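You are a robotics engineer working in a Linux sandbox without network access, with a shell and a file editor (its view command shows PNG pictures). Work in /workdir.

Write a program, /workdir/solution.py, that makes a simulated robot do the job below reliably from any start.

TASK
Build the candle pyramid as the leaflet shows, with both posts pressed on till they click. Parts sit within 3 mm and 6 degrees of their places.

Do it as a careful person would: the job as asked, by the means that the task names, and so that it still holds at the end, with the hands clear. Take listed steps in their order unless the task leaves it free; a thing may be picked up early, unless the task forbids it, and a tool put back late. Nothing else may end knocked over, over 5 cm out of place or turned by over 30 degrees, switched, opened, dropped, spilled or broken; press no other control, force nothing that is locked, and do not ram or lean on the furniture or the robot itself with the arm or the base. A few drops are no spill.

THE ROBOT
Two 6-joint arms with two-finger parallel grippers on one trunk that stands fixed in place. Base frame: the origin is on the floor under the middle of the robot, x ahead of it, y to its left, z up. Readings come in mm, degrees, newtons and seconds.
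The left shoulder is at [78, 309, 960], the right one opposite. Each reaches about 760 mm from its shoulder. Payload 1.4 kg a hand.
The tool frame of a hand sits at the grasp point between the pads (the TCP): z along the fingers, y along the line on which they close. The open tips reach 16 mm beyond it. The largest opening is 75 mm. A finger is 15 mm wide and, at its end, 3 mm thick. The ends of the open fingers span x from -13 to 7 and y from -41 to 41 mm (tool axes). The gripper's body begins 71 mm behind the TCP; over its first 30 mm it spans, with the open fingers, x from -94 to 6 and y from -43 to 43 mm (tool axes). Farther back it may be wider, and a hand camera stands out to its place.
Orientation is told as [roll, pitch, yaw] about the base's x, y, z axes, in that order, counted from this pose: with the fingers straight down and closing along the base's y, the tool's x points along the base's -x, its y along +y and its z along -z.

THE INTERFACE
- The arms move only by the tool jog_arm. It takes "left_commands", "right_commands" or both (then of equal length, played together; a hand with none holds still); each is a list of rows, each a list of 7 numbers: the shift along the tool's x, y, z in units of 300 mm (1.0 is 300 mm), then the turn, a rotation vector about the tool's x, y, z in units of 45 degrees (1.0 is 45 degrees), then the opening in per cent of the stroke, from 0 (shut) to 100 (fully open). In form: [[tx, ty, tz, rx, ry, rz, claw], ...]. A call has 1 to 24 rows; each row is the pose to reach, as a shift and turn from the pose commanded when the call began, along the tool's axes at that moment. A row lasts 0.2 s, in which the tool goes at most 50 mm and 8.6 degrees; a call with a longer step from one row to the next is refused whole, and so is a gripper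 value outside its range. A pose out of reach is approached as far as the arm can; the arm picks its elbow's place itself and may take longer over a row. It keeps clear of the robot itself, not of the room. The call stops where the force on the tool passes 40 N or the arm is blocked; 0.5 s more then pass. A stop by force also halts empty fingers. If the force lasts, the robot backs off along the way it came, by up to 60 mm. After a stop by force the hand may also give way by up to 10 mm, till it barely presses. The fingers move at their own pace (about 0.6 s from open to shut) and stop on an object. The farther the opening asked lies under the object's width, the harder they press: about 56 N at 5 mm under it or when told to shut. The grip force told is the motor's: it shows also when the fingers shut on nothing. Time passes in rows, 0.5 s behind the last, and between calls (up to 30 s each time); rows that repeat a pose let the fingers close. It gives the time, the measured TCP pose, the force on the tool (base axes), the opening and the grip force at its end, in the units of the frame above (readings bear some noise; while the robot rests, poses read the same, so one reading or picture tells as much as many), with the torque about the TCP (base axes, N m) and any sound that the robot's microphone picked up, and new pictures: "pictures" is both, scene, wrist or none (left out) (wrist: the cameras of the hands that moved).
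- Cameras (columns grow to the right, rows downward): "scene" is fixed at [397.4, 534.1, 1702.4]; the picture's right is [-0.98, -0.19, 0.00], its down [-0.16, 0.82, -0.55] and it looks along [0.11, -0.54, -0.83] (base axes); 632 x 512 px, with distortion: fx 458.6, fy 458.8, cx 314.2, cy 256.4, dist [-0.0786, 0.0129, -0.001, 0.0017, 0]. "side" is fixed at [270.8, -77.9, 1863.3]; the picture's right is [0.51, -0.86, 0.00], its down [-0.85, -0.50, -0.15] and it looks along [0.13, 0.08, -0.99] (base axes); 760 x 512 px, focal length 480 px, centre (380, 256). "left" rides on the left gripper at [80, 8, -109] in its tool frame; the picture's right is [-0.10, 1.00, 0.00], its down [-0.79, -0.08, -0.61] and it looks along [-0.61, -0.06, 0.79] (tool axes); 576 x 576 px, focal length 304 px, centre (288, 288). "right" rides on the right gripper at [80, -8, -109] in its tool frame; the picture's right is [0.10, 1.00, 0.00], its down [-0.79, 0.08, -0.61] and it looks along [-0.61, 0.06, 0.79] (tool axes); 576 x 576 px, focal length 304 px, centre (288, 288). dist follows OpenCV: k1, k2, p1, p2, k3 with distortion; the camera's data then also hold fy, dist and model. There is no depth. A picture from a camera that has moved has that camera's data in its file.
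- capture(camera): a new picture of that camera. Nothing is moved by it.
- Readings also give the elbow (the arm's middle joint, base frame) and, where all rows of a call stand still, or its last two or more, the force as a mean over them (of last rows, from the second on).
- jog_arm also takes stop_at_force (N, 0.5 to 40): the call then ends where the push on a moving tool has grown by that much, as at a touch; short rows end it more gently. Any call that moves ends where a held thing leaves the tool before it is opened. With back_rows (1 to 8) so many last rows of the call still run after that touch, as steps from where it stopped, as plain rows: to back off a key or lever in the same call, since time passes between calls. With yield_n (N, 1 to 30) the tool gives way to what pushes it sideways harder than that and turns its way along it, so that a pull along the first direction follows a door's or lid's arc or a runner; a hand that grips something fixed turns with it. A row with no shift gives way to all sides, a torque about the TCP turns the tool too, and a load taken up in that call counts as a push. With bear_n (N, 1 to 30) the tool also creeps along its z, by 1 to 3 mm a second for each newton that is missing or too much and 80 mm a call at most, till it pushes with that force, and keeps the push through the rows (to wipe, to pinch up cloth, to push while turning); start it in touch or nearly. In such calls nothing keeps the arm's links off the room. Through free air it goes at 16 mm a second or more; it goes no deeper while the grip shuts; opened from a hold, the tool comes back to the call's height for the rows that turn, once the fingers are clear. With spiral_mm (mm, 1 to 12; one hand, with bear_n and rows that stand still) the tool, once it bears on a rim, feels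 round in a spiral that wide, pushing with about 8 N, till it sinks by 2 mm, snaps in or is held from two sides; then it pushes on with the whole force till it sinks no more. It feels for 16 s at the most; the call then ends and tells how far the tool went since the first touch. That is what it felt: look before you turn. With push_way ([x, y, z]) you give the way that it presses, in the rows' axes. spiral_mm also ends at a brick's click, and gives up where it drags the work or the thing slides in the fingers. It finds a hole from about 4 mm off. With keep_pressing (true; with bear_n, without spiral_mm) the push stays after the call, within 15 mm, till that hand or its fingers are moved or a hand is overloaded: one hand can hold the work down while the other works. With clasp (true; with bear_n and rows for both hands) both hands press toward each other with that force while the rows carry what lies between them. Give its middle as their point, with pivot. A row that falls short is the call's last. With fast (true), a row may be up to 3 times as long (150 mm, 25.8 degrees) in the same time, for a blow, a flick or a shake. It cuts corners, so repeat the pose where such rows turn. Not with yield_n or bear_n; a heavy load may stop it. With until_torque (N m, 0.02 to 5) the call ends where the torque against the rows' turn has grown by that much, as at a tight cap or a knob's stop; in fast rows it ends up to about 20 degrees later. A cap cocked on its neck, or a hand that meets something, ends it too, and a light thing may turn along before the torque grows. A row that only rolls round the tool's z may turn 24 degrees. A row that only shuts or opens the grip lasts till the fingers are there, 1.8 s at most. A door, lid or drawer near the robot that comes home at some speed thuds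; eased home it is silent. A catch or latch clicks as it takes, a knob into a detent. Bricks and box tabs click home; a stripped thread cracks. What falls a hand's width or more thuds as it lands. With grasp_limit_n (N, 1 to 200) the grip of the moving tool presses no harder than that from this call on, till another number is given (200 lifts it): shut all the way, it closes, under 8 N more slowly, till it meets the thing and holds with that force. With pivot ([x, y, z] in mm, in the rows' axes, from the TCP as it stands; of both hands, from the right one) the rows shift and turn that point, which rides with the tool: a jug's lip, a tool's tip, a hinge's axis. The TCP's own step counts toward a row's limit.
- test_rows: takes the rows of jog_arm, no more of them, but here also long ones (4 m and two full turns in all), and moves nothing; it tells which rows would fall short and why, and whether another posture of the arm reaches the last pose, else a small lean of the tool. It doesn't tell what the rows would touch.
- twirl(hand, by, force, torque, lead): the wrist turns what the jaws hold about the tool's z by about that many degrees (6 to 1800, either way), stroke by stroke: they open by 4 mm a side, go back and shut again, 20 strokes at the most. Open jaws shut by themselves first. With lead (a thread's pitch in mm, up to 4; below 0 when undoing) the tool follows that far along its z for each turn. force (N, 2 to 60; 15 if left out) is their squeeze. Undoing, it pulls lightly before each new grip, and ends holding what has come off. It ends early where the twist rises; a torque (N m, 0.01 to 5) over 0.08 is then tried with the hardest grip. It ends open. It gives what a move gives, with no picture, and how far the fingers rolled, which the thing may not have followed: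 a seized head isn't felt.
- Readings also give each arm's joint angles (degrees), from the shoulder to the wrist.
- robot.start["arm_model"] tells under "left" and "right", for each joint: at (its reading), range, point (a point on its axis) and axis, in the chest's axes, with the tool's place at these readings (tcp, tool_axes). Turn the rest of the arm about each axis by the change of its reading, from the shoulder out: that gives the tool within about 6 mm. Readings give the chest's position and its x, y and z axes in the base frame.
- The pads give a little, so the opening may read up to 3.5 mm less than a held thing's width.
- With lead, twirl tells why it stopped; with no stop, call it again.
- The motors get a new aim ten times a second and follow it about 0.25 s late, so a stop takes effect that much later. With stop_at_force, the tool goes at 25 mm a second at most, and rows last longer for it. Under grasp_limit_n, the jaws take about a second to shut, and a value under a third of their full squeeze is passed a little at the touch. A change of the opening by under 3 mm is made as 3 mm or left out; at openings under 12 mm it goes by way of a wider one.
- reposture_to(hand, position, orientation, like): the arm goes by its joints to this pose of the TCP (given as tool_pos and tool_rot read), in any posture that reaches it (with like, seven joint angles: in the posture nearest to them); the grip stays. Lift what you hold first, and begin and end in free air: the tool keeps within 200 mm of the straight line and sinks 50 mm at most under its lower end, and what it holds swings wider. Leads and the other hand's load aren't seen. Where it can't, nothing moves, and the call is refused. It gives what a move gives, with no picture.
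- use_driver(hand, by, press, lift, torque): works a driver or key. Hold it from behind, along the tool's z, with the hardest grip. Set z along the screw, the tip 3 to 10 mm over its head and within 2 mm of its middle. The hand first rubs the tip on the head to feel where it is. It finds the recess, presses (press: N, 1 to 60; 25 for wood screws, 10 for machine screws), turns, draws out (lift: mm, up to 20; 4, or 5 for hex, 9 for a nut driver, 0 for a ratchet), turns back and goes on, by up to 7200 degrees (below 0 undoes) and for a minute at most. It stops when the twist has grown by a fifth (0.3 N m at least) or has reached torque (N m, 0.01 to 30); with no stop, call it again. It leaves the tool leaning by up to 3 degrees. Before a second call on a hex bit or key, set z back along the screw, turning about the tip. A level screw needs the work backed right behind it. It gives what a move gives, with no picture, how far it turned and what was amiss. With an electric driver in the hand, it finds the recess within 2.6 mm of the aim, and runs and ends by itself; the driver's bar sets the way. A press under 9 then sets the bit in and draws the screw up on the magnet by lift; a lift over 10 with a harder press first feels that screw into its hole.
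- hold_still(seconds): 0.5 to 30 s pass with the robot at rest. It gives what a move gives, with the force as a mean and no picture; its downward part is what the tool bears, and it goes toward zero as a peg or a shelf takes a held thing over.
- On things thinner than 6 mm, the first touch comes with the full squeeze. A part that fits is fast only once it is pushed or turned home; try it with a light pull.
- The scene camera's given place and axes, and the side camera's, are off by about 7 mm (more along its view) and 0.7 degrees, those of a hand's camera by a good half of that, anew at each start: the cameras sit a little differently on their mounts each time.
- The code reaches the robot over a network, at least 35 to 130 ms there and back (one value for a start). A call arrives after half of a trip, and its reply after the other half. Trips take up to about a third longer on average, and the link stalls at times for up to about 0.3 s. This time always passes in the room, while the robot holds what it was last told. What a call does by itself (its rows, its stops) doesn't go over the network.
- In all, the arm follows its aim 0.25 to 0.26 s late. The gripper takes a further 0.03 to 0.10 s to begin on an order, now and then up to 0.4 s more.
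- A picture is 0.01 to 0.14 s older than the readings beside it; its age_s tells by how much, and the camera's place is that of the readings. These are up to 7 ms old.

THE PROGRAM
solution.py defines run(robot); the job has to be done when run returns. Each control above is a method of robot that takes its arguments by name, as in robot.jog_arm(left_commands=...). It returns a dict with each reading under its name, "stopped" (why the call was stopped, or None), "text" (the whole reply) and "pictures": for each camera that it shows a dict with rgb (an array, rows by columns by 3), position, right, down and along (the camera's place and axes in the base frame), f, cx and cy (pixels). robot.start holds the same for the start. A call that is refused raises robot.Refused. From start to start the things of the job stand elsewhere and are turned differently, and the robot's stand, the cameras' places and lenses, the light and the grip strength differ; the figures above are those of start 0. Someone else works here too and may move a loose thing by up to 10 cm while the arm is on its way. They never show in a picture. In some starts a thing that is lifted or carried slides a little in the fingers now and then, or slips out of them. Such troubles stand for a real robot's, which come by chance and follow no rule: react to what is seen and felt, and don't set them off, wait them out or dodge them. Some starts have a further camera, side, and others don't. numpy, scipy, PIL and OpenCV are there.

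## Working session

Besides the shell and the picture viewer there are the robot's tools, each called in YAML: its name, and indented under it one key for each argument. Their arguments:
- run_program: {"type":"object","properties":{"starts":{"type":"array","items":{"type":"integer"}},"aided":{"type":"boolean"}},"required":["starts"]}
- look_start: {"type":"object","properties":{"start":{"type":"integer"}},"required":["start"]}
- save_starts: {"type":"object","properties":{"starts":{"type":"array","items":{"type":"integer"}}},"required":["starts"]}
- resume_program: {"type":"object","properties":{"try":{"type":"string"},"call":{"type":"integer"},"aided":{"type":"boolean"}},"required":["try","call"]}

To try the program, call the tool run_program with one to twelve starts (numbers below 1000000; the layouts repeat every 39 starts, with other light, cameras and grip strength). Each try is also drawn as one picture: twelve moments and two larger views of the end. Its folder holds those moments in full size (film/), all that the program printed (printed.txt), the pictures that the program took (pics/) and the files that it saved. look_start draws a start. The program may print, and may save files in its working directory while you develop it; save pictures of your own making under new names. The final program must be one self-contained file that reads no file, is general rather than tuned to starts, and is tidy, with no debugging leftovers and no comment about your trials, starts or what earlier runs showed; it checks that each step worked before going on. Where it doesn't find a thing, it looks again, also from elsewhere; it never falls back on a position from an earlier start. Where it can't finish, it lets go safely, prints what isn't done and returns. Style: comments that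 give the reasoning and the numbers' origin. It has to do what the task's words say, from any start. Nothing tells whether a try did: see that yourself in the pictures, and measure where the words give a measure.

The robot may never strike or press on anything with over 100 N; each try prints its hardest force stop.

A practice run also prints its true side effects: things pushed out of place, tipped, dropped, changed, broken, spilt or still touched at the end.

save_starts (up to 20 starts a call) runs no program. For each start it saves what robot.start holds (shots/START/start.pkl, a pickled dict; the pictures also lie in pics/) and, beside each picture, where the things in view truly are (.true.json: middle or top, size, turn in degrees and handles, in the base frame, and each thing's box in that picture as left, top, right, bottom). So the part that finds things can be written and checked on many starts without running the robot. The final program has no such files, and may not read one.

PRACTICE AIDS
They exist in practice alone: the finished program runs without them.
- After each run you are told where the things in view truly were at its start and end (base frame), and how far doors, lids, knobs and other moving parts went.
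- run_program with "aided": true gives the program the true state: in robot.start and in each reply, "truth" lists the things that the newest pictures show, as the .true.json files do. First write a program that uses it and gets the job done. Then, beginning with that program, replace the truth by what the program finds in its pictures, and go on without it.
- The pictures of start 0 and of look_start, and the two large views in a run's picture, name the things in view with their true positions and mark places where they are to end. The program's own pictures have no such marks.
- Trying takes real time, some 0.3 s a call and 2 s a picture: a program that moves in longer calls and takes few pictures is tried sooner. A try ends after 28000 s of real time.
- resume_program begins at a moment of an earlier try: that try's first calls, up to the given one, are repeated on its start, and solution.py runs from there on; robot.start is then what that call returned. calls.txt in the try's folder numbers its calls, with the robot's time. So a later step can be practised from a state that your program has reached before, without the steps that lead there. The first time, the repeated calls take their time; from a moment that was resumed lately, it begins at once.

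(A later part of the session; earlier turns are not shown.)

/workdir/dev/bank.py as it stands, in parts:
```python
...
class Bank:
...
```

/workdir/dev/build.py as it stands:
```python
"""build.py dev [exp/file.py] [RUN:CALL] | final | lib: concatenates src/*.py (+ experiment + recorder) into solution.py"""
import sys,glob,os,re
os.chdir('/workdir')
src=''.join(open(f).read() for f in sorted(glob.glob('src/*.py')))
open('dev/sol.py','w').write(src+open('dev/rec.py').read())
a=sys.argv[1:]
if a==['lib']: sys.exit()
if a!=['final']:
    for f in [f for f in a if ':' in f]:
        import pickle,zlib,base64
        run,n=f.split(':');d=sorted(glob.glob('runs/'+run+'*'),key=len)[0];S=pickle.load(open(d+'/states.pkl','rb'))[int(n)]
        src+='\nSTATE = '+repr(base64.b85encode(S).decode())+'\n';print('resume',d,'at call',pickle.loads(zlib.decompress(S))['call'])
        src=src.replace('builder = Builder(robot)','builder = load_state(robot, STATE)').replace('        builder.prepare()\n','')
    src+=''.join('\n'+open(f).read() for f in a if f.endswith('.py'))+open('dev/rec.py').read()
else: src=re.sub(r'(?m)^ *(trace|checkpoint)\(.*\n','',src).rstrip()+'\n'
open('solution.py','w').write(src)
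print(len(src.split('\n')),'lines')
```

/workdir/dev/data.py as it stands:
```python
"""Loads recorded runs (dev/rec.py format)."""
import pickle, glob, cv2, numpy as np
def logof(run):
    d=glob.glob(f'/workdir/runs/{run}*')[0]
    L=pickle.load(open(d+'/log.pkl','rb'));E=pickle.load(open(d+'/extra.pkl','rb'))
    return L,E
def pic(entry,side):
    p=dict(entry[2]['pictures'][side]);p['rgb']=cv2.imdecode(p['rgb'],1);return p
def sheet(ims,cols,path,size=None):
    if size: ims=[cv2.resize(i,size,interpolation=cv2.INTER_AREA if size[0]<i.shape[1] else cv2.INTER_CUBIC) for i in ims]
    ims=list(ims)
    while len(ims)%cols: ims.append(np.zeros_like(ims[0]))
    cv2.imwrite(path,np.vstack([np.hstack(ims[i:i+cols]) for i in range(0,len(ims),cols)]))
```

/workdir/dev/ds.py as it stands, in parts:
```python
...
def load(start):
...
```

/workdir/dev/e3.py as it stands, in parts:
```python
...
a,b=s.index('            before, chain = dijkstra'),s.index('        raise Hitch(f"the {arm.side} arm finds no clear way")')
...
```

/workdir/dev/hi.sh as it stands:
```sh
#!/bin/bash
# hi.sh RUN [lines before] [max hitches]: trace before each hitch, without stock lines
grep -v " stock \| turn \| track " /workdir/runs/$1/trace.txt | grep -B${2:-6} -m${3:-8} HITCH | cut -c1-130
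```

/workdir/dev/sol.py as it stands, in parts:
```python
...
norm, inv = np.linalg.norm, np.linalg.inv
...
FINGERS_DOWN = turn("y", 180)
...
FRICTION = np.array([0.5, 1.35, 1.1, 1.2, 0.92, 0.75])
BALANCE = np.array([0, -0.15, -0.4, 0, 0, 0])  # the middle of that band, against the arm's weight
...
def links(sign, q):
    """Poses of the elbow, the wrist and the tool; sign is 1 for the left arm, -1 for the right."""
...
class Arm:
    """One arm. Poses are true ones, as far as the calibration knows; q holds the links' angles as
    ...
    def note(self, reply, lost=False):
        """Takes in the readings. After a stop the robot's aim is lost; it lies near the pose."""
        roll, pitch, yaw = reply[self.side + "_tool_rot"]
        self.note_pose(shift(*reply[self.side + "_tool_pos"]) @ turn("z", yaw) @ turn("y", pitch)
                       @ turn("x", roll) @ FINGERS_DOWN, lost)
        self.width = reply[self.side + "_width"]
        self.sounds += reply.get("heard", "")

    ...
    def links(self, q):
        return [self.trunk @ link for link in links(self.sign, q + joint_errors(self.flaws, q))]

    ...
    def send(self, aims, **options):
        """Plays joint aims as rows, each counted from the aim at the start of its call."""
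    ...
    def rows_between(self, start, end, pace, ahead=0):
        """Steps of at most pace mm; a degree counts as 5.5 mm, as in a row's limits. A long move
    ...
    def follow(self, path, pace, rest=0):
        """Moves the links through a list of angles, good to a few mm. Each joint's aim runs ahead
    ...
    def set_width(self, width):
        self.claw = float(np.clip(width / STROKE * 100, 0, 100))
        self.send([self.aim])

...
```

```bash
cd /workdir/dev; grep -n "^7[2-6][0-9] " ../runs/031_start13/trace.txt | cut -c1-150 | tail -40; echo; grep -n "^\(59\|6[0-2]\)[0-9] " ../runs/031_start18/trace.txt | cut -c1-150 | tail -30
```

```text
410:722   track 0.53 0.64 [0.0 0.0 -0.2 -0.0 0.1 0.0]
411:722   look [1.3 0.9 34.2 0.2 -0.2 -0.2]
412:725   track 0.51 0.57 [-1.0 -0.8 0.2 -0.2 0.3 0.0]
413:725   look [-2.3 -1.7 -0.5 -0.5 1.0 -0.2]
414:730   track 0.52
415:730   sits spindle [-0.1 0.0 -0.6] 0.74 0.61 212
416:730 == fan call 730
417:730 plan fan [425.4 231.5 771.1] 0.27 0.70
418:730   left tilt 24.00 
419:736   locate [1.1 0.4 -0.1] 0.66
420:739   locate [-0.1 -1.8 -0.7] 0.53
421:740   at [-1.7 4.0 -1.7 -0.7 1.2 -0.5]
422:741   at [1.0 2.0 -0.5 -2.1 0.7 -0.9]
423:742   width 16.80 17.20
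424:748   track 0.62 0.51 [-0.2 -0.0 0.1 -0.2 0.2 0.0]
425:748   look [-14.2 -5.2 46.1 -2.6 0.7 -1.6]
426:752   track 0.55 0.51 [-0.0 0.0 -0.1 0.3 0.2 -0.0]
427:752   look [-7.2 1.6 28.7 0.1 -0.8 -0.2]
428:755   track 0.53 0.49 [-0.1 0.2 0.3 -0.1 -0.2 -0.0]
429:755   look [0.0 -0.6 22.7 1.8 -1.8 0.1]
430:756   mouth [1.4 -0.6 5.5 3.0 -2.2 0.1]
431:757   mouth [-1.9 -1.6 3.2 3.8 -1.5 -0.3]
432:758   sunk [-0.7 -3.2 -1.8 4.4 -1.2 -0.4]
433:759   again [0.4 -0.2 -12.1 6.8 -0.9 -0.1]
434:760   again [0.0 -0.8 -12.6 7.3 -0.8 -0.3]
435:761   again [-0.2 -0.8 -13.2 8.0 -0.5 -0.1]
436:762   again [-0.4 -0.1 -13.8 9.0 0.0 0.1]
437:763   relaxed [0.2 0.1 -10.2 9.2 -0.2 0.3]
438:765 HITCH the left arm cannot reach along a line

337:592   track 0.55
338:592   sits post [0.3 0.8 -0.6] 0.28 0.62 244
339:592 == bar call 592
340:592 plan bar [555.7 -205.4 757.9] 1.17 5.56
341:592   right tilt 52.00 
342:597   locate [-0.3 0.8 0.1] 0.62
343:600   locate [-0.4 0.7 -0.1] 0.64
344:601   at [-0.6 -0.8 -1.6 -0.8 0.5 -0.9]
345:602   width 14.60 14.60
346:608   track 0.62 0.69 [0.2 0.6 -0.1 -0.1 0.2 -0.0]
347:608   look [-14.9 -1.6 56.9 0.8 0.7 0.5]
348:612   track 0.60 0.68 [0.3 0.1 0.3 0.3 -0.2 0.1]
349:612   look [-7.8 -0.5 42.3 -0.1 0.2 1.3]
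350:615   track 0.59 0.71 [0.2 -0.1 0.1 0.1 -0.4 -0.1]
351:615   look [-3.7 -1.5 32.1 -0.7 0.3 -0.1]
352:616   mouth [-0.4 -0.4 2.1 -0.9 0.5 -0.3]
353:617   sunk [-0.5 -0.5 -5.0 -1.2 0.9 -0.1]
354:618   again [-0.0 0.8 -16.0 -1.6 1.7 0.0]
355:619   again [-0.3 0.9 -16.5 -1.9 1.8 -0.1]
356:620   again [-0.7 0.7 -17.3 -2.0 2.0 0.1]
357:621   again [-2.0 2.7 -18.1 -2.1 2.0 0.2]
358:622   relaxed [-1.3 2.1 -16.8 -2.0 2.0 0.1]
359:624 HITCH the right arm cannot reach along a line
```

```bash
cd /workdir/dev; cat > c2.py <<'E'
"""c2.py RUN a b: joint angles per call"""
from bank import *
import sys
K=Bank(sys.argv[1])
for i in range(int(sys.argv[2]),int(sys.argv[3])+1):
    n,k,r=K.L[i]
    if n=='jog_arm':
        s=int('right_commands' in k);a=K.B.arms[s];q,w,aim=K.Q[i][s];T=a.links(q)[2]
        print(i,a.side[0],len(k[a.side+'_commands']),'q',q,'lead',aim-q,'tcp',T[:3,3],'w',w,r.get('stopped') or '',r.get('heard',''))
E
python c2.py 031_start13 722 766; python c2.py 031_start18 604 625
```

```text
723 r 8 q [ 41.    8.3 103.8  34.9  94.    4.3] lead [-0.2  0.8  1.1 -1.2 -0.2 -0.3] tcp [367.4 -46.7 956.3] w 12.5  
726 r 1 q [ 40.8   8.4 103.8  34.8  93.8   4.2] lead [ 0.2 -0.3 -0.3  0.   0.3  0.2] tcp [368.1 -47.4 955.8] w 12.5  
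727 r 1 q [ 40.7   8.4 103.8  34.7  93.9   4.3] lead [ 0.3 -0.3 -0.3  0.   0.2  0.1] tcp [368.5 -47.7 955.6] w 39.6  
728 r 8 q [40.7  7.7 94.7 44.  93.9  4.1] lead [ 0.2 -1.1 -1.4  1.6  0.2  0.2] tcp [ 369.6  -46.  1000.2] w 39.6  
731 r 2 q [40.8  7.7 90.8 47.3 93.9  4.1] lead [ 0.1  1.  -1.1  1.7  0.2  0.2] tcp [ 370.3  -45.1 1018.2] w 39.6  
732 r 18 q [-20.1 -22.4 111.4  63.1  89.7  -0.1] lead [-0.3 -0.8  1.1  0.6 -0.4 -0.5] tcp [ 280.5 -377.6 1034. ] w 39.6  
733 l 1 q [ 19.2  41.8  53.5  73.9  16.9 -83.9] lead [-0.6  1.7 -0.4  2.5 -1.5 -2.6] tcp [ 453.7    7.1 1026. ] w 42.9  
734 l 24 q [ 12.6  21.2 112.8  22.4  85.7  -3.1] lead [-1.7 -0.9  1.2 -1.3  0.7  0.9] tcp [436.3 206.1 842. ] w 42.9  
735 l 9 q [ 11.7  18.8 118.8  17.7  91.5   4.6] lead [-1.6 -0.8  1.  -0.6  0.3 -0.1] tcp [426.4 225.4 833.3] w 42.9  
737 l 5 q [ 11.   21.4 122.6  11.8  91.4   4.6] lead [-1.8  1.8  0.8 -1.5 -1.1 -1.4] tcp [420.3 231.3 806.4] w 42.9  
738 l 4 q [ 11.4  22.9 122.6  10.   92.    4.8] lead [-0.4  1.5 -0.5 -0.8  0.5 -0.2] tcp [422.8 229.8 798.8] w 42.9  
740 l 4 q [ 12.2  24.3 122.7   8.5  92.7   5.1] lead [-0.8  1.6 -0.5 -0.4  0.2 -0.2] tcp [424.  226.2 791.8] w 42.9  
741 l 4 q [ 12.6  24.5 122.6   9.3  94.2   5.4] lead [-0.5  1.4 -0.3  0.9  0.5 -0.4] tcp [421.4 228.  790.6] w 42.9  
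742 l 2 q [ 12.7  24.5 122.3  10.   94.5   5.4] lead [-0.5  1.4  0.   0.2  0.3 -0.3] tcp [420.7 228.6 790.9] w 16.8  
743 l 8 q [ 12.8  19.2 118.5  18.2  94.5   5.3] lead [-0.7 -1.1 -0.5  0.9  0.3 -0.3] tcp [425.9 226.4 832.5] w 16.8  
744 l 17 q [33.4 24.  54.2 70.8 84.3 -6.7] lead [-0.3  0.9  0.1  0.6 -1.3 -1.2] tcp [ 419.    47.6 1080.3] w 16.8  
745 l 9 q [47.5 29.  54.8 70.  83.7 -7.5] lead [-0.4  0.9  1.3 -0.6 -1.3 -1. ] tcp [ 353.3  -41.7 1040.3] w 16.8  
746 r 22 q [ 28.8 -41.  128.9  29.5  74.7  -9.8] lead [ 0.7 -0.3  1.  -1.2 -0.3 -0.7] tcp [ 284.2 -134.8 1075.8] w 39.6  
749 l 5 q [47.4 27.3 59.4 67.9 85.2 -7.6] lead [-1.  -1.8  1.6 -0.9 -0.2 -1.1] tcp [ 353.   -33.8 1030.6] w 16.8  
750 l 4 q [47.5 29.1 58.4 67.5 86.8 -7.5] lead [-0.   0.4  0.6 -1.4 -0.  -0. ] tcp [ 360.6  -35.9 1022.3] w 16.8  
753 l 4 q [47.8 30.8 57.2 67.1 88.4 -7.6] lead [-0.2  0.6  0.6 -1.4 -0.   0.1] tcp [ 367.3  -39.4 1016.1] w 16.8  
756 l 4 q [48.3 32.  55.6 68.1 89.8 -7.5] lead [-0.4  0.6  0.9  0.5 -0.2  0.1] tcp [ 367.9  -41.2 1014.4] w 16.8  
757 l 4 q [48.7 33.1 54.2 69.5 89.8 -7.5] lead [-0.4  0.5  1.   0.1 -1.1 -0.1] tcp [ 365.1  -42.7 1012.3] w 16.8  
758 l 4 q [48.8 34.3 53.3 69.8 89.9 -7.5] lead [-0.1  0.8  0.5 -0.3 -0.1  0.1] tcp [ 366.5  -44.7 1007.3] w 16.8  
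759 l 4 q [49.2 36.3 52.1 71.1 91.4 -7.5] lead [-0.3  0.9  0.8  0.4  0.1 -0. ] tcp [367.8 -43.5 997.1] w 16.8  
760 l 4 q [49.3 37.1 50.8 72.  91.7 -7.5] lead [-0.2  1.5  1.3  0.8 -0.5  0.1] tcp [367.5 -44.4 996.7] w 16.8  
761 l 4 q [49.5 38.2 49.1 73.4 92.  -7.3] lead [-0.1  2.1  2.2  0.7  0.3 -0.1] tcp [367.5 -44.9 996.1] w 16.8  
762 l 4 q [49.6 40.1 45.8 75.9 92.3 -7. ] lead [-0.1  2.2  4.  -0.1  0.1 -0.1] tcp [367.7 -45.  995.5] w 16.8  
763 l 2 q [49.6 40.8 43.8 77.3 92.7 -6.9] lead [-0.1 -0.8  1.6 -1.4 -0.4 -0.1] tcp [368.1 -44.9 999.1] w 16.8  
764 l 1 q [49.8 40.7 41.4 77.9 92.8 -6.9] lead [-0.2 -0.1  2.  -0.6 -0.2 -0. ] tcp [ 369.6  -48.6 1010.4] w 16.8  
765 l 1 q [49.8 40.8 41.3 78.  92.8 -6.9] lead [-0.2 -0.2  2.1 -0.7 -0.2 -0. ] tcp [ 369.6  -48.7 1010.4] w 42.9  
766 l 1 q [50.3 41.  38.5 78.6 92.9 -7. ] lead [-0.4 -0.4  2.4 -0.6 -0.1  0.1] tcp [ 370.1  -54.5 1021.7] w 42.9  
604 r 10 q [ 19.   22.3  92.4  13.5  66.5 -19.6] lead [ 0.5 -1.7 -1.5  1.1  0.2 -0.1] tcp [535.2 -80.6 985.4] w 14.6  
605 r 16 q [35.5 47.8 46.4 33.  90.   0.9] lead [ 0.8  1.5 -1.8  1.1  0.6  0.6] tcp [569.   65.2 998.5] w 14.6  
606 l 24 q [  3.4  37.2  57.6  37.   44.1 -28.9] lead [ 0.5  1.3 -1.  -0.8 -1.1 -0.8] tcp [ 609.9  161.8 1042.6] w 40.0  
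609 r 4 q [35.3 47.8 46.4 31.9 89.  -0.9] lead [-0.5 -1.4  2.9 -3.2 -0.8 -0.9] tcp [ 572.1   66.6 1001.7] w 14.6  
610 r 4 q [35.2 49.9 46.1 31.5 89.7 -0.5] lead [ 0.1  0.6 -0.1 -1.5  0.9  0.6] tcp [576.6  65.9 983. ] w 14.6  
613 r 4 q [35.4 51.1 45.9 30.7 90.8 -0.2] lead [-0.2  0.9  0.2 -1.7  0.5  0.5] tcp [580.1  66.8 973.1] w 14.6  
616 r 4 q [35.3 52.4 46.1 29.6 91.1 -0.2] lead [ 0.   1.   0.2 -1.9  0.6 -1.1] tcp [583.4  67.1 960. ] w 14.6  
617 r 4 q [35.3 53.1 46.1 29.6 90.9 -0.4] lead [ 0.   1.1 -0.4  0.1  0.2  0.2] tcp [583.5  67.3 953.1] w 14.6  
618 r 4 q [35.3 54.6 45.3 29.7 90.8 -0.4] lead [-0.1  1.3  0.4 -1.7 -0.9 -0.1] tcp [584.4  68.8 942.1] w 14.6  
619 r 4 q [35.4 54.9 44.6 30.3 91.  -0.4] lead [-0.1  2.3  0.9  1.3  0.9 -0.9] tcp [584.2  69.  941.6] w 14.6  
620 r 4 q [35.4 55.1 44.4 30.5 90.9 -0.5] lead [ 0.   3.4  0.9  3.5  1.2 -1. ] tcp [583.9  68.8 940.8] w 14.6  
621 r 4 q [35.6 55.2 44.2 30.7 91.  -0.5] lead [-0.2  4.2  1.6  4.1  1.2 -1. ] tcp [582.6  70.8 940.1] w 14.6  
622 r 4 q [35.5 55.3 43.9 30.9 90.9 -0.4] lead [ 0.1 -0.2 -0.  -0.3  0.1 -0.1] tcp [583.3  70.1 941.3] w 14.6  
623 r 1 q [35.5 55.3 42.7 32.  90.9 -0.3] lead [ 0.1 -0.2  0.8 -1.  -0.  -0.1] tcp [583.7  69.7 946.5] w 14.6  
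624 r 1 q [35.4 55.2 42.8 31.9 90.8 -0.4] lead [ 0.2 -0.1  0.6 -1.   0.1 -0. ] tcp [584.2  68.6 946.9] w 40.6  
625 l 1 q [  3.6  37.4  57.1  36.9  44.1 -28.9] lead [-0.  -0.2 -0.5  0.5  0.1  0. ] tcp [ 611.   159.7 1043.7] w 40.0  
```

```bash
cd /workdir/dev; cat > s1.py <<'E'
from bank import *
import sys
for run in sys.argv[1:]:
    K=Bank(run);print(run)
    acc={0:[],1:[]}
    def flush(s,i):
        A=np.array(acc[s]);acc[s]=[]
        if len(A)>3: print('   ',('left','right')[s],'until',i,'n',len(A),'bias',np.nanmedian(A,0))
    for i,(n,k,r) in enumerate(K.L):
        if n!='jog_arm' or 'refused' in r: continue
        s=int('right_commands' in k)
        if r['stopped'] or 'out of reach' in r['text']:
            flush(s,i);print('  ',i,('left','right')[s],r['stopped'],[l for l in r['text'].split('\n') if 'reach' in l or 'stop' in l]);continue
        q,w,aim=K.Q[i][s];d=q-K.Q[i-1][s][0]
        acc[s].append(np.where(abs(d)>3,aim-q-BALANCE-np.sign(d)*FRICTION,np.nan))
    flush(0,'end');flush(1,'end')
E
python s1.py 031_start{13,18,16,2,0} 2>&1 | grep -v Warn | cut -c1-260
```

```text
031_start13
    left until 662 n 231 bias [ 0.1  0.1  0.3 -0.1 -0.1  0. ]
   662 left None ['left hand out of reach, approached as far as the arm can: row 9 (row 9: the arm would meet the other arm; short by 14.0 mm and 1.0 degrees)']
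   663 left None ['left hand out of reach, approached as far as the arm can: row 1 (row 1: the arm would meet the other arm; short by 5.0 mm and 1.0 degrees)']
    left until end n 136 bias [-1.2  0.7  0.3 -0.  -0.2 -1.1]
    right until end n 401 bias [-0.1  0.1  0.2 -0.   0.  -0.1]
031_start18
    left until end n 567 bias [ 0.   0.   0.4 -0.3 -0.   0. ]
    right until end n 340 bias [ 0.   0.1  0.4 -0.3 -0.  -0.1]
031_start16
    right until 120 n 26 bias [ 0.   0.4  0.   0.2 -0.   0.1]
   120 right None ['right hand out of reach, approached as far as the arm can: row 14 (row 14: the arm would meet the other arm; short by 9.0 mm and 2.0 degrees)']
   121 right None ['right hand out of reach, approached as far as the arm can: row 2 (row 2: the arm would meet the other arm; short by 6.0 mm and 3.0 degrees)']
   122 right None ['right hand out of reach, approached as far as the arm can: row 1 (row 1: the arm would meet the other arm; short by 4.0 mm and 1.0 degrees)']
    left until 161 n 75 bias [-0.   0.1  0.2 -0.1  0.  -0.1]
   161 left None ['left hand out of reach, approached as far as the arm can: row 6 (row 6: the arm would meet the other arm; short by 5.0 mm and 1.0 degrees)']
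   163 right None ['right hand out of reach, approached as far as the arm can: row 1 (row 1: the arm would meet the other arm; short by 8.0 mm and 2.0 degrees)']
    left until 217 n 22 bias [ 1.7  1.8 -0.9 -0.2  1.5  0.3]
   217 left None ["left hand out of reach, approached as far as the arm can: row 8 (row 8: the arm would meet the robot's body; short by 7.0 mm and 0.0 degrees)"]
    right until 631 n 189 bias [ 0.3 -0.6  0.9 -0.5  0.8  1. ]
   631 right None ['right hand out of reach, approached as far as the arm can: row 4 (row 4: the arm would meet the other arm; short by 4.0 mm and 1.0 degrees)']
    left until end n 306 bias [ 0.5 -0.3 -1.2  1.  -0.2 -0.3]
    right until end n 346 bias [-1.2 -0.8  1.1 -0.8 -1.2  0.1]
031_start2
    left until 112 n 41 bias [-0.   0.   0.2 -0.   0.  -0.2]
   112 left None ['left hand out of reach, approached as far as the arm can: row 2 (row 2: the arm would meet the other arm; short by 3.0 mm and 0.0 degrees)']
    left until 645 n 195 bias [-1.1 -1.3 -1.4  2.4 -1.6 -0.4]
   645 left None ['left hand out of reach, approached as far as the arm can: row 3 (row 3: joint 4 at its end (1 is at the shoulder); short by 2.0 mm and 4.0 degrees)']
    left until end n 71 bias [-0.8 -0.1 -0.5  1.4 -0.3  0. ]
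    right until end n 278 bias [-0.1  0.1  0.1  0.1 -0.1 -0.1]
031_start0
    left until end n 220 bias [ 0.1  0.2  0.2 -0.  -0.1 -0. ]
    right until end n 288 bias [ 0.   0.2  0.1 -0.1 -0.1  0. ]
```

```bash
cd /workdir/dev; python - <<'E'
from bank import *
K=Bank('031_start18')
for i in range(603,627):
    n,k,r=K.L[i]
    if n=='jog_arm':
        s='right';print(i,'t%.1f'%r['clock'],np.array(r[s+'_joint angles']),'aim',K.Q[i][1][2],'F',np.array(r[s+'_force']),r[s+'_grasp_force'],[l for l in r['text'].split('\n') if ':' not in l or 'hand' in l])
for i in K.caps:
    if 606<i<660:
        print(i,[(t['name'],t['centre'],t['tilt']) for t in K.L[i][2]['truth'] if t['name'] in('cross bar',)])
E
```

```text
603 t1034.7 [  5.1  36.4   0.  112.2 -16.6  67.  -19.7] aim [  5.1  34.6 111.4 -15.4  66.7 -19.7] F [-2.   0.4 -4.4] 32.3 []
604 t1037.5 [ 19.2  22.2   0.   92.4  13.5  66.5 -19.6] aim [ 19.5  20.6  90.9  14.6  66.7 -19.7] F [ 1.  -0.9 -4.8] 32.6 []
605 t1041.3 [35.7 48.   0.  46.2 33.2 90.   0.9] aim [36.3 49.3 44.6 34.1 90.6  1.5] F [-11.2 -11.2  -5.3] 31.9 []
606 t1047.1 [35.8 48.   0.  46.  33.2 90.   0.9] aim [36.3 49.3 44.6 34.1 90.6  1.5] F [-10.9  -7.8  -3.8] 32.2 []
609 t1048.8 [35.2 47.9  0.  46.1 32.  88.9 -1. ] aim [34.9 46.4 49.3 28.7 88.2 -1.8] F [4.5 4.7 2.3] 32.5 []
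610 t1050.1 [35.3 49.9  0.  46.2 31.3 89.8 -0.4] aim [35.3 50.4 46.  29.9 90.6  0.1] F [-9.1 -6.2 -4.4] 32.4 []
613 t1051.8 [35.3 51.1  0.  46.  30.5 90.8 -0.2] aim [35.2 52.  46.1 29.  91.3  0.3] F [-9.4 -7.1 -2.6] 32.6 []
616 t1053.5 [35.3 52.5  0.  46.1 29.6 91.1 -0.3] aim [35.3 53.4 46.3 27.8 91.7 -1.3] F [-6.7 -5.3 -0.9] 32.3 []
617 t1054.9 [35.3 53.2  0.  45.9 29.7 90.9 -0.4] aim [35.3 54.3 45.7 29.6 91.1 -0.2] F [-10.5  -6.7  -1.3] 32.4 []
618 t1056.3 [35.3 54.6  0.  45.5 29.5 90.7 -0.4] aim [35.3 55.9 45.7 28.  89.9 -0.4] F [-12.7  -9.1  -1.2] 32.4 []
619 t1057.7 [35.4 55.   0.  44.7 30.3 91.  -0.5] aim [35.4 57.3 45.5 31.6 91.9 -1.3] F [-12.3  -8.9   0.8] 32.2 []
620 t1059.1 [35.4 55.1  0.  44.5 30.6 91.  -0.5] aim [35.4 58.4 45.3 34.  92.1 -1.5] F [-7.  -4.7  3.5] 32.3 []
621 t1060.5 [35.6 55.3  0.  44.2 30.8 91.1 -0.5] aim [35.4 59.4 45.8 34.8 92.2 -1.5] F [-11.9  -8.4   5.1] 31.9 []
622 t1061.8 [35.6 55.3  0.  43.8 31.  90.9 -0.4] aim [35.6 55.1 43.8 30.7 91.  -0.5] F [-10.1  -7.3  -4.2] 32.2 []
623 t1062.7 [35.5 55.3  0.  42.6 32.  90.9 -0.4] aim [35.5 55.1 43.5 30.9 90.9 -0.4] F [-11.3  -7.7  -3.2] 32.3 []
624 t1064.5 [35.4 55.2  0.  42.8 31.9 90.9 -0.4] aim [35.5 55.1 43.5 30.9 90.9 -0.4] F [ 0.7 -0.4 -0.4] 0.2 []
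625 t1065.3 [35.4 55.2  0.  42.8 31.9 90.9 -0.4] aim [35.5 55.1 43.5 30.9 90.9 -0.4] F [ 0.9  0.3 -0.3] 0.0 []
626 t1066.1 [35.4 55.3  0.  42.6 32.  90.9 -0.4] aim [35.4 55.  42.4 31.9 90.8 -0.4] F [-6.8 -5.  -2.9] 0.0 []
607 [('cross bar', [574.0, 71.0, 978.0], 1)]
608 [('cross bar', [574.0, 71.0, 978.0], 1)]
611 [('cross bar', [581.0, 71.0, 961.0], 0)]
612 [('cross bar', [581.0, 71.0, 961.0], 0)]
614 [('cross bar', [586.0, 71.0, 950.0], 1)]
615 [('cross bar', [586.0, 70.0, 949.0], 1)]
631 [('cross bar', [590.0, 72.0, 921.0], 0)]
633 [('cross bar', [590.0, 72.0, 921.0], 0)]
635 [('cross bar', [590.0, 72.0, 921.0], 0)]
637 [('cross bar', [590.0, 72.0, 921.0], 0)]
639 [('cross bar', [590.0, 72.0, 921.0], 0)]
641 [('cross bar', [590.0, 72.0, 921.0], 0)]
643 [('cross bar', [590.0, 72.0, 921.0], 0)]
646 [('cross bar', [590.0, 72.0, 921.0], 0)]
648 [('cross bar', [590.0, 72.0, 921.0], 0)]
651 [('cross bar', [590.0, 72.0, 921.0], 0)]
653 [('cross bar', [590.0, 72.0, 921.0], 0)]
655 [('cross bar', [590.0, 72.0, 921.0], 0)]
657 [('cross bar', [590.0, 72.0, 921.0], 0)]
659 [('cross bar', [590.0, 72.0, 921.0], 0)]
```

```bash
cd /workdir
cat > exp/sync.py <<'E'
def run(robot):
    arm = Arm(robot, "left")
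    def bias(tag):
        q0 = arm.q.copy(); leads = []
        for s in (1, -1, 1):
            arm.send(arm.rows_between(arm.aim, q0 + 5 * s * np.array([1, -.5, .5, 1, 1, 1]), 15) + [q0 + 5 * s * np.array([1, -.5, .5, 1, 1, 1])] * 4)
            leads.append(arm.aim - arm.q)
        print(tag, 'bias', (leads[1] + leads[2]) / 2 - BALANCE)
    def resync(q):
        pose = links(arm.sign, q)[2]
        rot = Rotation.from_matrix((pose @ inv(FINGERS_DOWN))[:3, :3]).as_euler('xyz', degrees=True)
        t = robot.log[-1][2]['clock']
        try:
            r = robot.reposture_to(hand=arm.side, position=pose[:3, 3].tolist(), orientation=rot.tolist(), like=np.insert(q, 2, 0).tolist())
        except robot.Refused as e:
            print('refused', e); return
        arm.aim = q.copy(); arm.note(r)
        print('dt %.1f' % (r['clock'] - t), 'lead', arm.aim - arm.q, r['stopped'], [l for l in r['text'].split('\n') if not l.startswith(('left_', 'right_', 'clock', 'chest'))], r['left_joint angles'], r['left_width'])
    arm.follow([np.array([-10., -5, 100, 60, 90, 0])], 30, 3)
    bias('fresh')
    for goal in ([-10., -15, 80, 100, 110, 20], [10., 0, 80, 30, 190, -30]):
        try: arm.follow([np.array(goal)], 36)
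        except Hitch as h: print(h, [l for l in robot.log[-1][2]['text'].split('\n') if 'reach' in l])
        arm.follow([np.array([-10., -5, 100, 60, 90, 0])], 30, 3)
        bias('after stop')
        resync(arm.q + BALANCE)
        bias('resynced')
    try: arm.follow([np.array([-10., -15, 80, 100, 110, 20])], 36)
    except Hitch as h: print(h)
    arm.set_width(30)
    resync(arm.q + BALANCE)
    arm.follow([np.array([-10., -5, 100, 60, 90, 0])], 30, 3)
    bias('resynced at the limit')
    resync(arm.q + [10, -5, 5, 10, 10, 10])
    bias('far resync')
E
python dev/build.py dev exp/sync.py
```

```text
1929 lines
```

run_program:
  starts: [0]
  aided: true

```text
start 0: the program ran to its end; ended at 82 s after 35 calls; force stops 0; side effects: none; picture: runs/033_start0/film.png
truly, at the start (base frame, mm): pyramid base middle [576.0, -29.0, 761.0], turned -90.0 degrees; brass candle cup middle [415.0, 330.0, 762.0], turned 87.0 degrees; pyramid candle middle [495.0, 315.0, 786.0], turned -90.0 degrees; brass candle cup middle [425.0, 255.0, 762.0], turned -90.0 degrees; pyramid candle middle [495.0, 255.0, 786.0], turned -90.0 degrees; brass candle cup middle [411.0, 6.0, 753.0], turned 128.0 degrees; pyramid candle middle [495.0, 195.0, 786.0], turned -90.0 degrees; brass candle cup middle [433.0, 91.0, 756.0], turned 3.0 degrees; pyramid candle middle [495.0, 135.0, 786.0], turned -90.0 degrees; turntable middle [452.0, -247.0, 769.0], turned -90.0 degrees; carol singer middle [558.0, -393.0, 775.0], turned 170.0 degrees; carol singer middle [392.0, -391.0, 775.0], turned -7.0 degrees; carol singer middle [448.0, -474.0, 749.0], turned 0.0 degrees; cross bar middle [565.0, -249.0, 758.0], turned -98.0 degrees; spindle middle [650.0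, -386.0, 839.0], turned -90.0 degrees; fan wheel middle [620.0, 225.0, 768.0], turned -90.0 degrees
truly, at the end (base frame, mm): pyramid base middle [576.0, -29.0, 761.0], turned -90.0 degrees; brass candle cup middle [415.0, 330.0, 762.0], turned 87.0 degrees; pyramid candle middle [495.0, 315.0, 786.0], turned -90.0 degrees; brass candle cup middle [425.0, 255.0, 762.0], turned -90.0 degrees; pyramid candle middle [495.0, 255.0, 786.0], turned -90.0 degrees; brass candle cup middle [411.0, 6.0, 753.0], turned 128.0 degrees; pyramid candle middle [495.0, 195.0, 786.0], turned -90.0 degrees; brass candle cup middle [433.0, 91.0, 756.0], turned 3.0 degrees; pyramid candle middle [495.0, 135.0, 786.0], turned -90.0 degrees; turntable middle [452.0, -247.0, 769.0], turned -90.0 degrees; carol singer middle [558.0, -393.0, 775.0], turned 170.0 degrees; carol singer middle [392.0, -391.0, 775.0], turned -7.0 degrees; carol singer middle [448.0, -474.0, 749.0], turned 0.0 degrees; cross bar middle [565.0, -249.0, 758.0], turned -98.0 degrees; spindle middle [650.0, -386.0, 839.0], turned -90.0 degrees; fan wheel middle [620.0, 225.0, 768.0], turned -90.0 degrees
fresh bias [ 0.1  0.1  0.3 -0.1 -0.   0. ]
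the left arm stopped: out of reach ['left hand out of reach, approached as far as the arm can: row 6 (row 6: joint 4 at its end (1 is at the shoulder); short by 18.0 mm and 3.0 degrees)']
after stop bias [ 0.7  1.9  0.3 -1.6 -1.2 -0.5]
dt 0.8 lead [-0.2 -0.3 -0.5  0.1  0.  -0.1] None [] [-6.7, -9.9, 0.0, 101.4, 67.0, 96.7, 5.4] 75.0
resynced bias [ 0.1 -0.1  0.4 -0.2  0.2  0. ]
the left arm stopped: out of reach ['left hand out of reach, approached as far as the arm can: row 17 (row 17: joint 5 at its end (1 is at the shoulder); short by 7.0 mm and 2.0 degrees)']
after stop bias [-0.3 -0.3  0.6  0.  -1.4 -0.9]
dt 0.8 lead [-0.  -0.2 -0.4 -0.1  0.1  0.1] None [] [-4.6, -5.9, 0.0, 100.4, 64.4, 97.0, 6.7] 75.0
resynced bias [ 0.1 -0.1  0.7 -0.3  0.2  0.1]
the left arm stopped: out of reach
dt 0.8 lead [-0.2 -0.2 -0.5  0.1  0.   0. ] None [] [-4.8, -11.5, 0.0, 91.6, 87.2, 106.2, 15.8] 30.4
resynced at the limit bias [0.1 0.3 0.  0.2 0.1 0.2]
dt 0.9 lead [ 0.9 -0.8  0.9  2.2  2.7  2.1] None [] [3.9, -11.1, 0.0, 105.9, 71.8, 101.4, 12.3] 30.4
far resync bias [ 0.3  0.2  0.4 -0.2  0.2  0.1]
35 JUDGE worst 0.0 BAD brass candle cup off 318 tilt 0; BAD brass candle cup off 243 tilt 0; BAD brass candle cup off 100 tilt 0; BAD brass candle cup
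calls 36 pics 1 real 60 cpu 0
```

```bash
cd /workdir/dev; python - <<'E'
import pickle,glob,collections
for d in sorted(glob.glob('/workdir/runs/0[123]*')):
    try: L=pickle.load(open(d+'/log.pkl','rb'))
    except Exception: continue
    s=[(i,r['stopped'][:60]) for i,(n,k,r) in enumerate(L) if r.get('stopped')]
    h=collections.Counter(r.get('heard') for n,k,r in L if r.get('heard'))
    g=sum('grasp_limit_n' in k for n,k,r in L)
    if g or s: print(d[-12:],len(L),'grasps',g,dict(h),s[:5])
E
```

```text
s/017_start0 78 grasps 1 {} []
s/018_start0 118 grasps 3 {} []
s/021_start0 499 grasps 13 {'snap': 1} [(498, 'stopped in row 10 (right hand): the arm was blocked; the com')]
s/022_start0 1 grasps 0 {} [(0, 'stopped in row 10 (right hand): the arm was blocked; the com')]
s/023_start0 16 grasps 0 {} [(0, 'stopped in row 10 (right hand): the arm was blocked; the com'), (5, 'stopped in row 24 (right hand): the arm was blocked; the com'), (9, 'stopped in row 24 (right hand): the arm was blocked (hand on'), (15, 'stopped in row 10 (right hand): the arm was blocked (hand on')]
s/024_start0 20 grasps 0 {} [(13, 'stopped in row 14 (right hand): the arm was blocked (hand on'), (15, 'stopped in row 10 (right hand): the arm was blocked (hand on'), (18, 'stopped in row 4 (right hand): the arm was blocked (hand on ')]
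s/026_start0 278 grasps 5 {'snap': 2} []
027_start103 26 grasps 0 {} [(21, 'stopped in row 4 (right hand): the arm was blocked (forearm ')]
027_start110 546 grasps 13 {'snap': 1} []
027_start115 555 grasps 13 {'snap': 1} []
027_start116 488 grasps 8 {} []
/027_start81 383 grasps 3 {} []
/027_start84 542 grasps 3 {} []
/027_start94 434 grasps 1 {} []
/027_start97 527 grasps 9 {} []
/030_start16 611 grasps 2 {'snap': 1} []
/030_start18 373 grasps 5 {'snap': 1} []
/030_start23 353 grasps 6 {'snap': 2} []
/030_start37 402 grasps 6 {'snap': 2} []
s/031_start0 726 grasps 17 {'snap': 2} []
s/031_start1 837 grasps 18 {'snap': 2} []
/031_start13 1158 grasps 18 {'snap': 2} []
/031_start16 1431 grasps 16 {'snap': 2} []
/031_start18 1379 grasps 15 {'snap': 2} []
s/031_start2 896 grasps 11 {} []
/031_start22 1890 grasps 14 {'snap': 1} []
s/031_start6 1389 grasps 18 {'snap': 1, 'thud, thud, thud, thud': 2, 'thud, thud, thud': 1, 'thud': 1} []
```

```bash
cd /workdir/dev; python - <<'E'
import pickle
L=pickle.load(open('/workdir/runs/024_start0/log.pkl','rb'));print(L[13][2]['stopped'])
L=pickle.load(open('/workdir/runs/021_start0/log.pkl','rb'));print(L[498][2]['stopped'])
E
./hi.sh 031_start2 9 7; echo; ./hi.sh 031_start1 12 2
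```

```text
stopped in row 14 (right hand): the arm was blocked (hand on something outside); the commanded pose is now the measured one
stopped in row 10 (right hand): the arm was blocked; the commanded pose is now the measured one
86 plan cup [224.4 304.3 758.6] 22.76 1.72
86   left tilt 32.00 
90   locate [-1.4 -0.4 1.8] 0.67
93   locate [-0.3 -0.1 0.4] 0.69
94   at [0.3 -0.4 1.0 -0.2 -0.4 -0.4]
95   width 18.50 19.20
104   look [1.0 -5.7 36.4 -3.8 0.4 0.2]
108   look [-2.1 0.6 31.6 -1.1 -0.3 1.3]
111   look [-0.0 -0.8 29.6 -1.5 -1.2 1.3]
112 HITCH the left arm stopped: out of reach
--
169 == cup call 169
169 plan cup [225.6 196.8 758.4] 53.17 9.19
169   right tilt 64.00 stop
175   locate [-0.4 -0.2 0.8] 0.51
178   locate [0.5 -0.5 0.4] 0.53
179   at [-0.7 -2.9 -2.6 0.1 -0.0 -0.1]
180   at [1.7 2.2 0.7 1.4 -0.6 -0.1]
181   width 32.80 34.00
193   locate [-1.1 -3.3 -0.1] 0.17
193 HITCH the cup is not where it was
--
313 == cup call 313
313 plan cup [304.4 229.7 762.5] 0.74 1.04
313   left tilt 8.00 
320   locate [-0.6 2.0 1.6] 0.67
323   locate [-1.0 -0.3 0.4] 0.12
324   at [-3.2 -1.5 7.0 0.1 0.3 -0.5]
325   at [-2.5 -0.6 7.5 0.3 0.2 -0.4]
326   at [-2.6 -0.5 7.4 0.3 0.2 -0.5]
327   width 26.90 19.20
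328 HITCH the fingers missed the cup
--
623   relaxed [14.5 -8.3 -15.2 4.3 1.2 -1.7]
628   look [-6.3 3.3 14.9 9.7 13.4 -1.0]
631   look [-0.4 0.6 7.6 10.9 13.3 -1.1]
632   mouth [0.8 1.4 -6.9 11.3 12.9 -1.5]
633   sunk [3.9 1.8 -8.0 11.6 12.1 -1.5]
634   again [11.7 -6.0 -16.0 10.5 10.0 -2.6]
635   relaxed [16.6 -9.4 -17.3 10.2 8.4 -2.9]
641   look [-18.8 8.2 7.7 12.4 19.5 -0.9]
644   look [-17.2 9.1 7.4 15.2 21.1 -1.2]
645 HITCH the left arm stopped: out of reach
691 == candle call 691
691 plan candle [259.1 309.9 984.2] 99.46 0.14
691   left tilt 8.00 
698   look [-41.4 -29.6 110.2 -53.2 79.4 -18.1]
698 HITCH the left arm cannot reach along a line
741 == candle call 741
741 plan candle [258.6 351.2 987.3] 103.24 0.16
741   left tilt 8.00 
748   look [-12.4 37.2 104.8 83.8 40.3 -16.8]
748 HITCH the left arm cannot reach along a line
791 == candle call 791
791 plan candle [261.7 331.4 986.0] 102.10 0.52
791   left tilt 8.00 
799   look [-15.2 -53.4 108.7 -95.5 19.2 -19.0]
799 HITCH the left arm cannot reach along a line

197   again [1.9 -1.4 -6.9 -9.1 -10.8 0.4]
198   again [2.7 -1.5 -6.9 -8.9 -10.6 0.4]
199   again [2.0 -1.7 -7.1 -8.6 -10.1 0.4]
200   relaxed [1.1 -1.1 -6.9 -8.5 -10.1 0.4]
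205   sits cup [0.0 -0.3 -0.5] 0.74 0.63 284
205 == cup call 205
205 plan cup [301.0 441.3 753.3] 2.61 0.66
205   left tilt 8.00 
212   locate [0.8 0.7 0.2] 0.32
215   locate [-0.8 0.4 0.3] 0.21
216   at [-0.2 -2.7 -0.2 -0.2 -0.1 -0.0]
217   width 30.40 19.20
218 HITCH the fingers missed the cup
```

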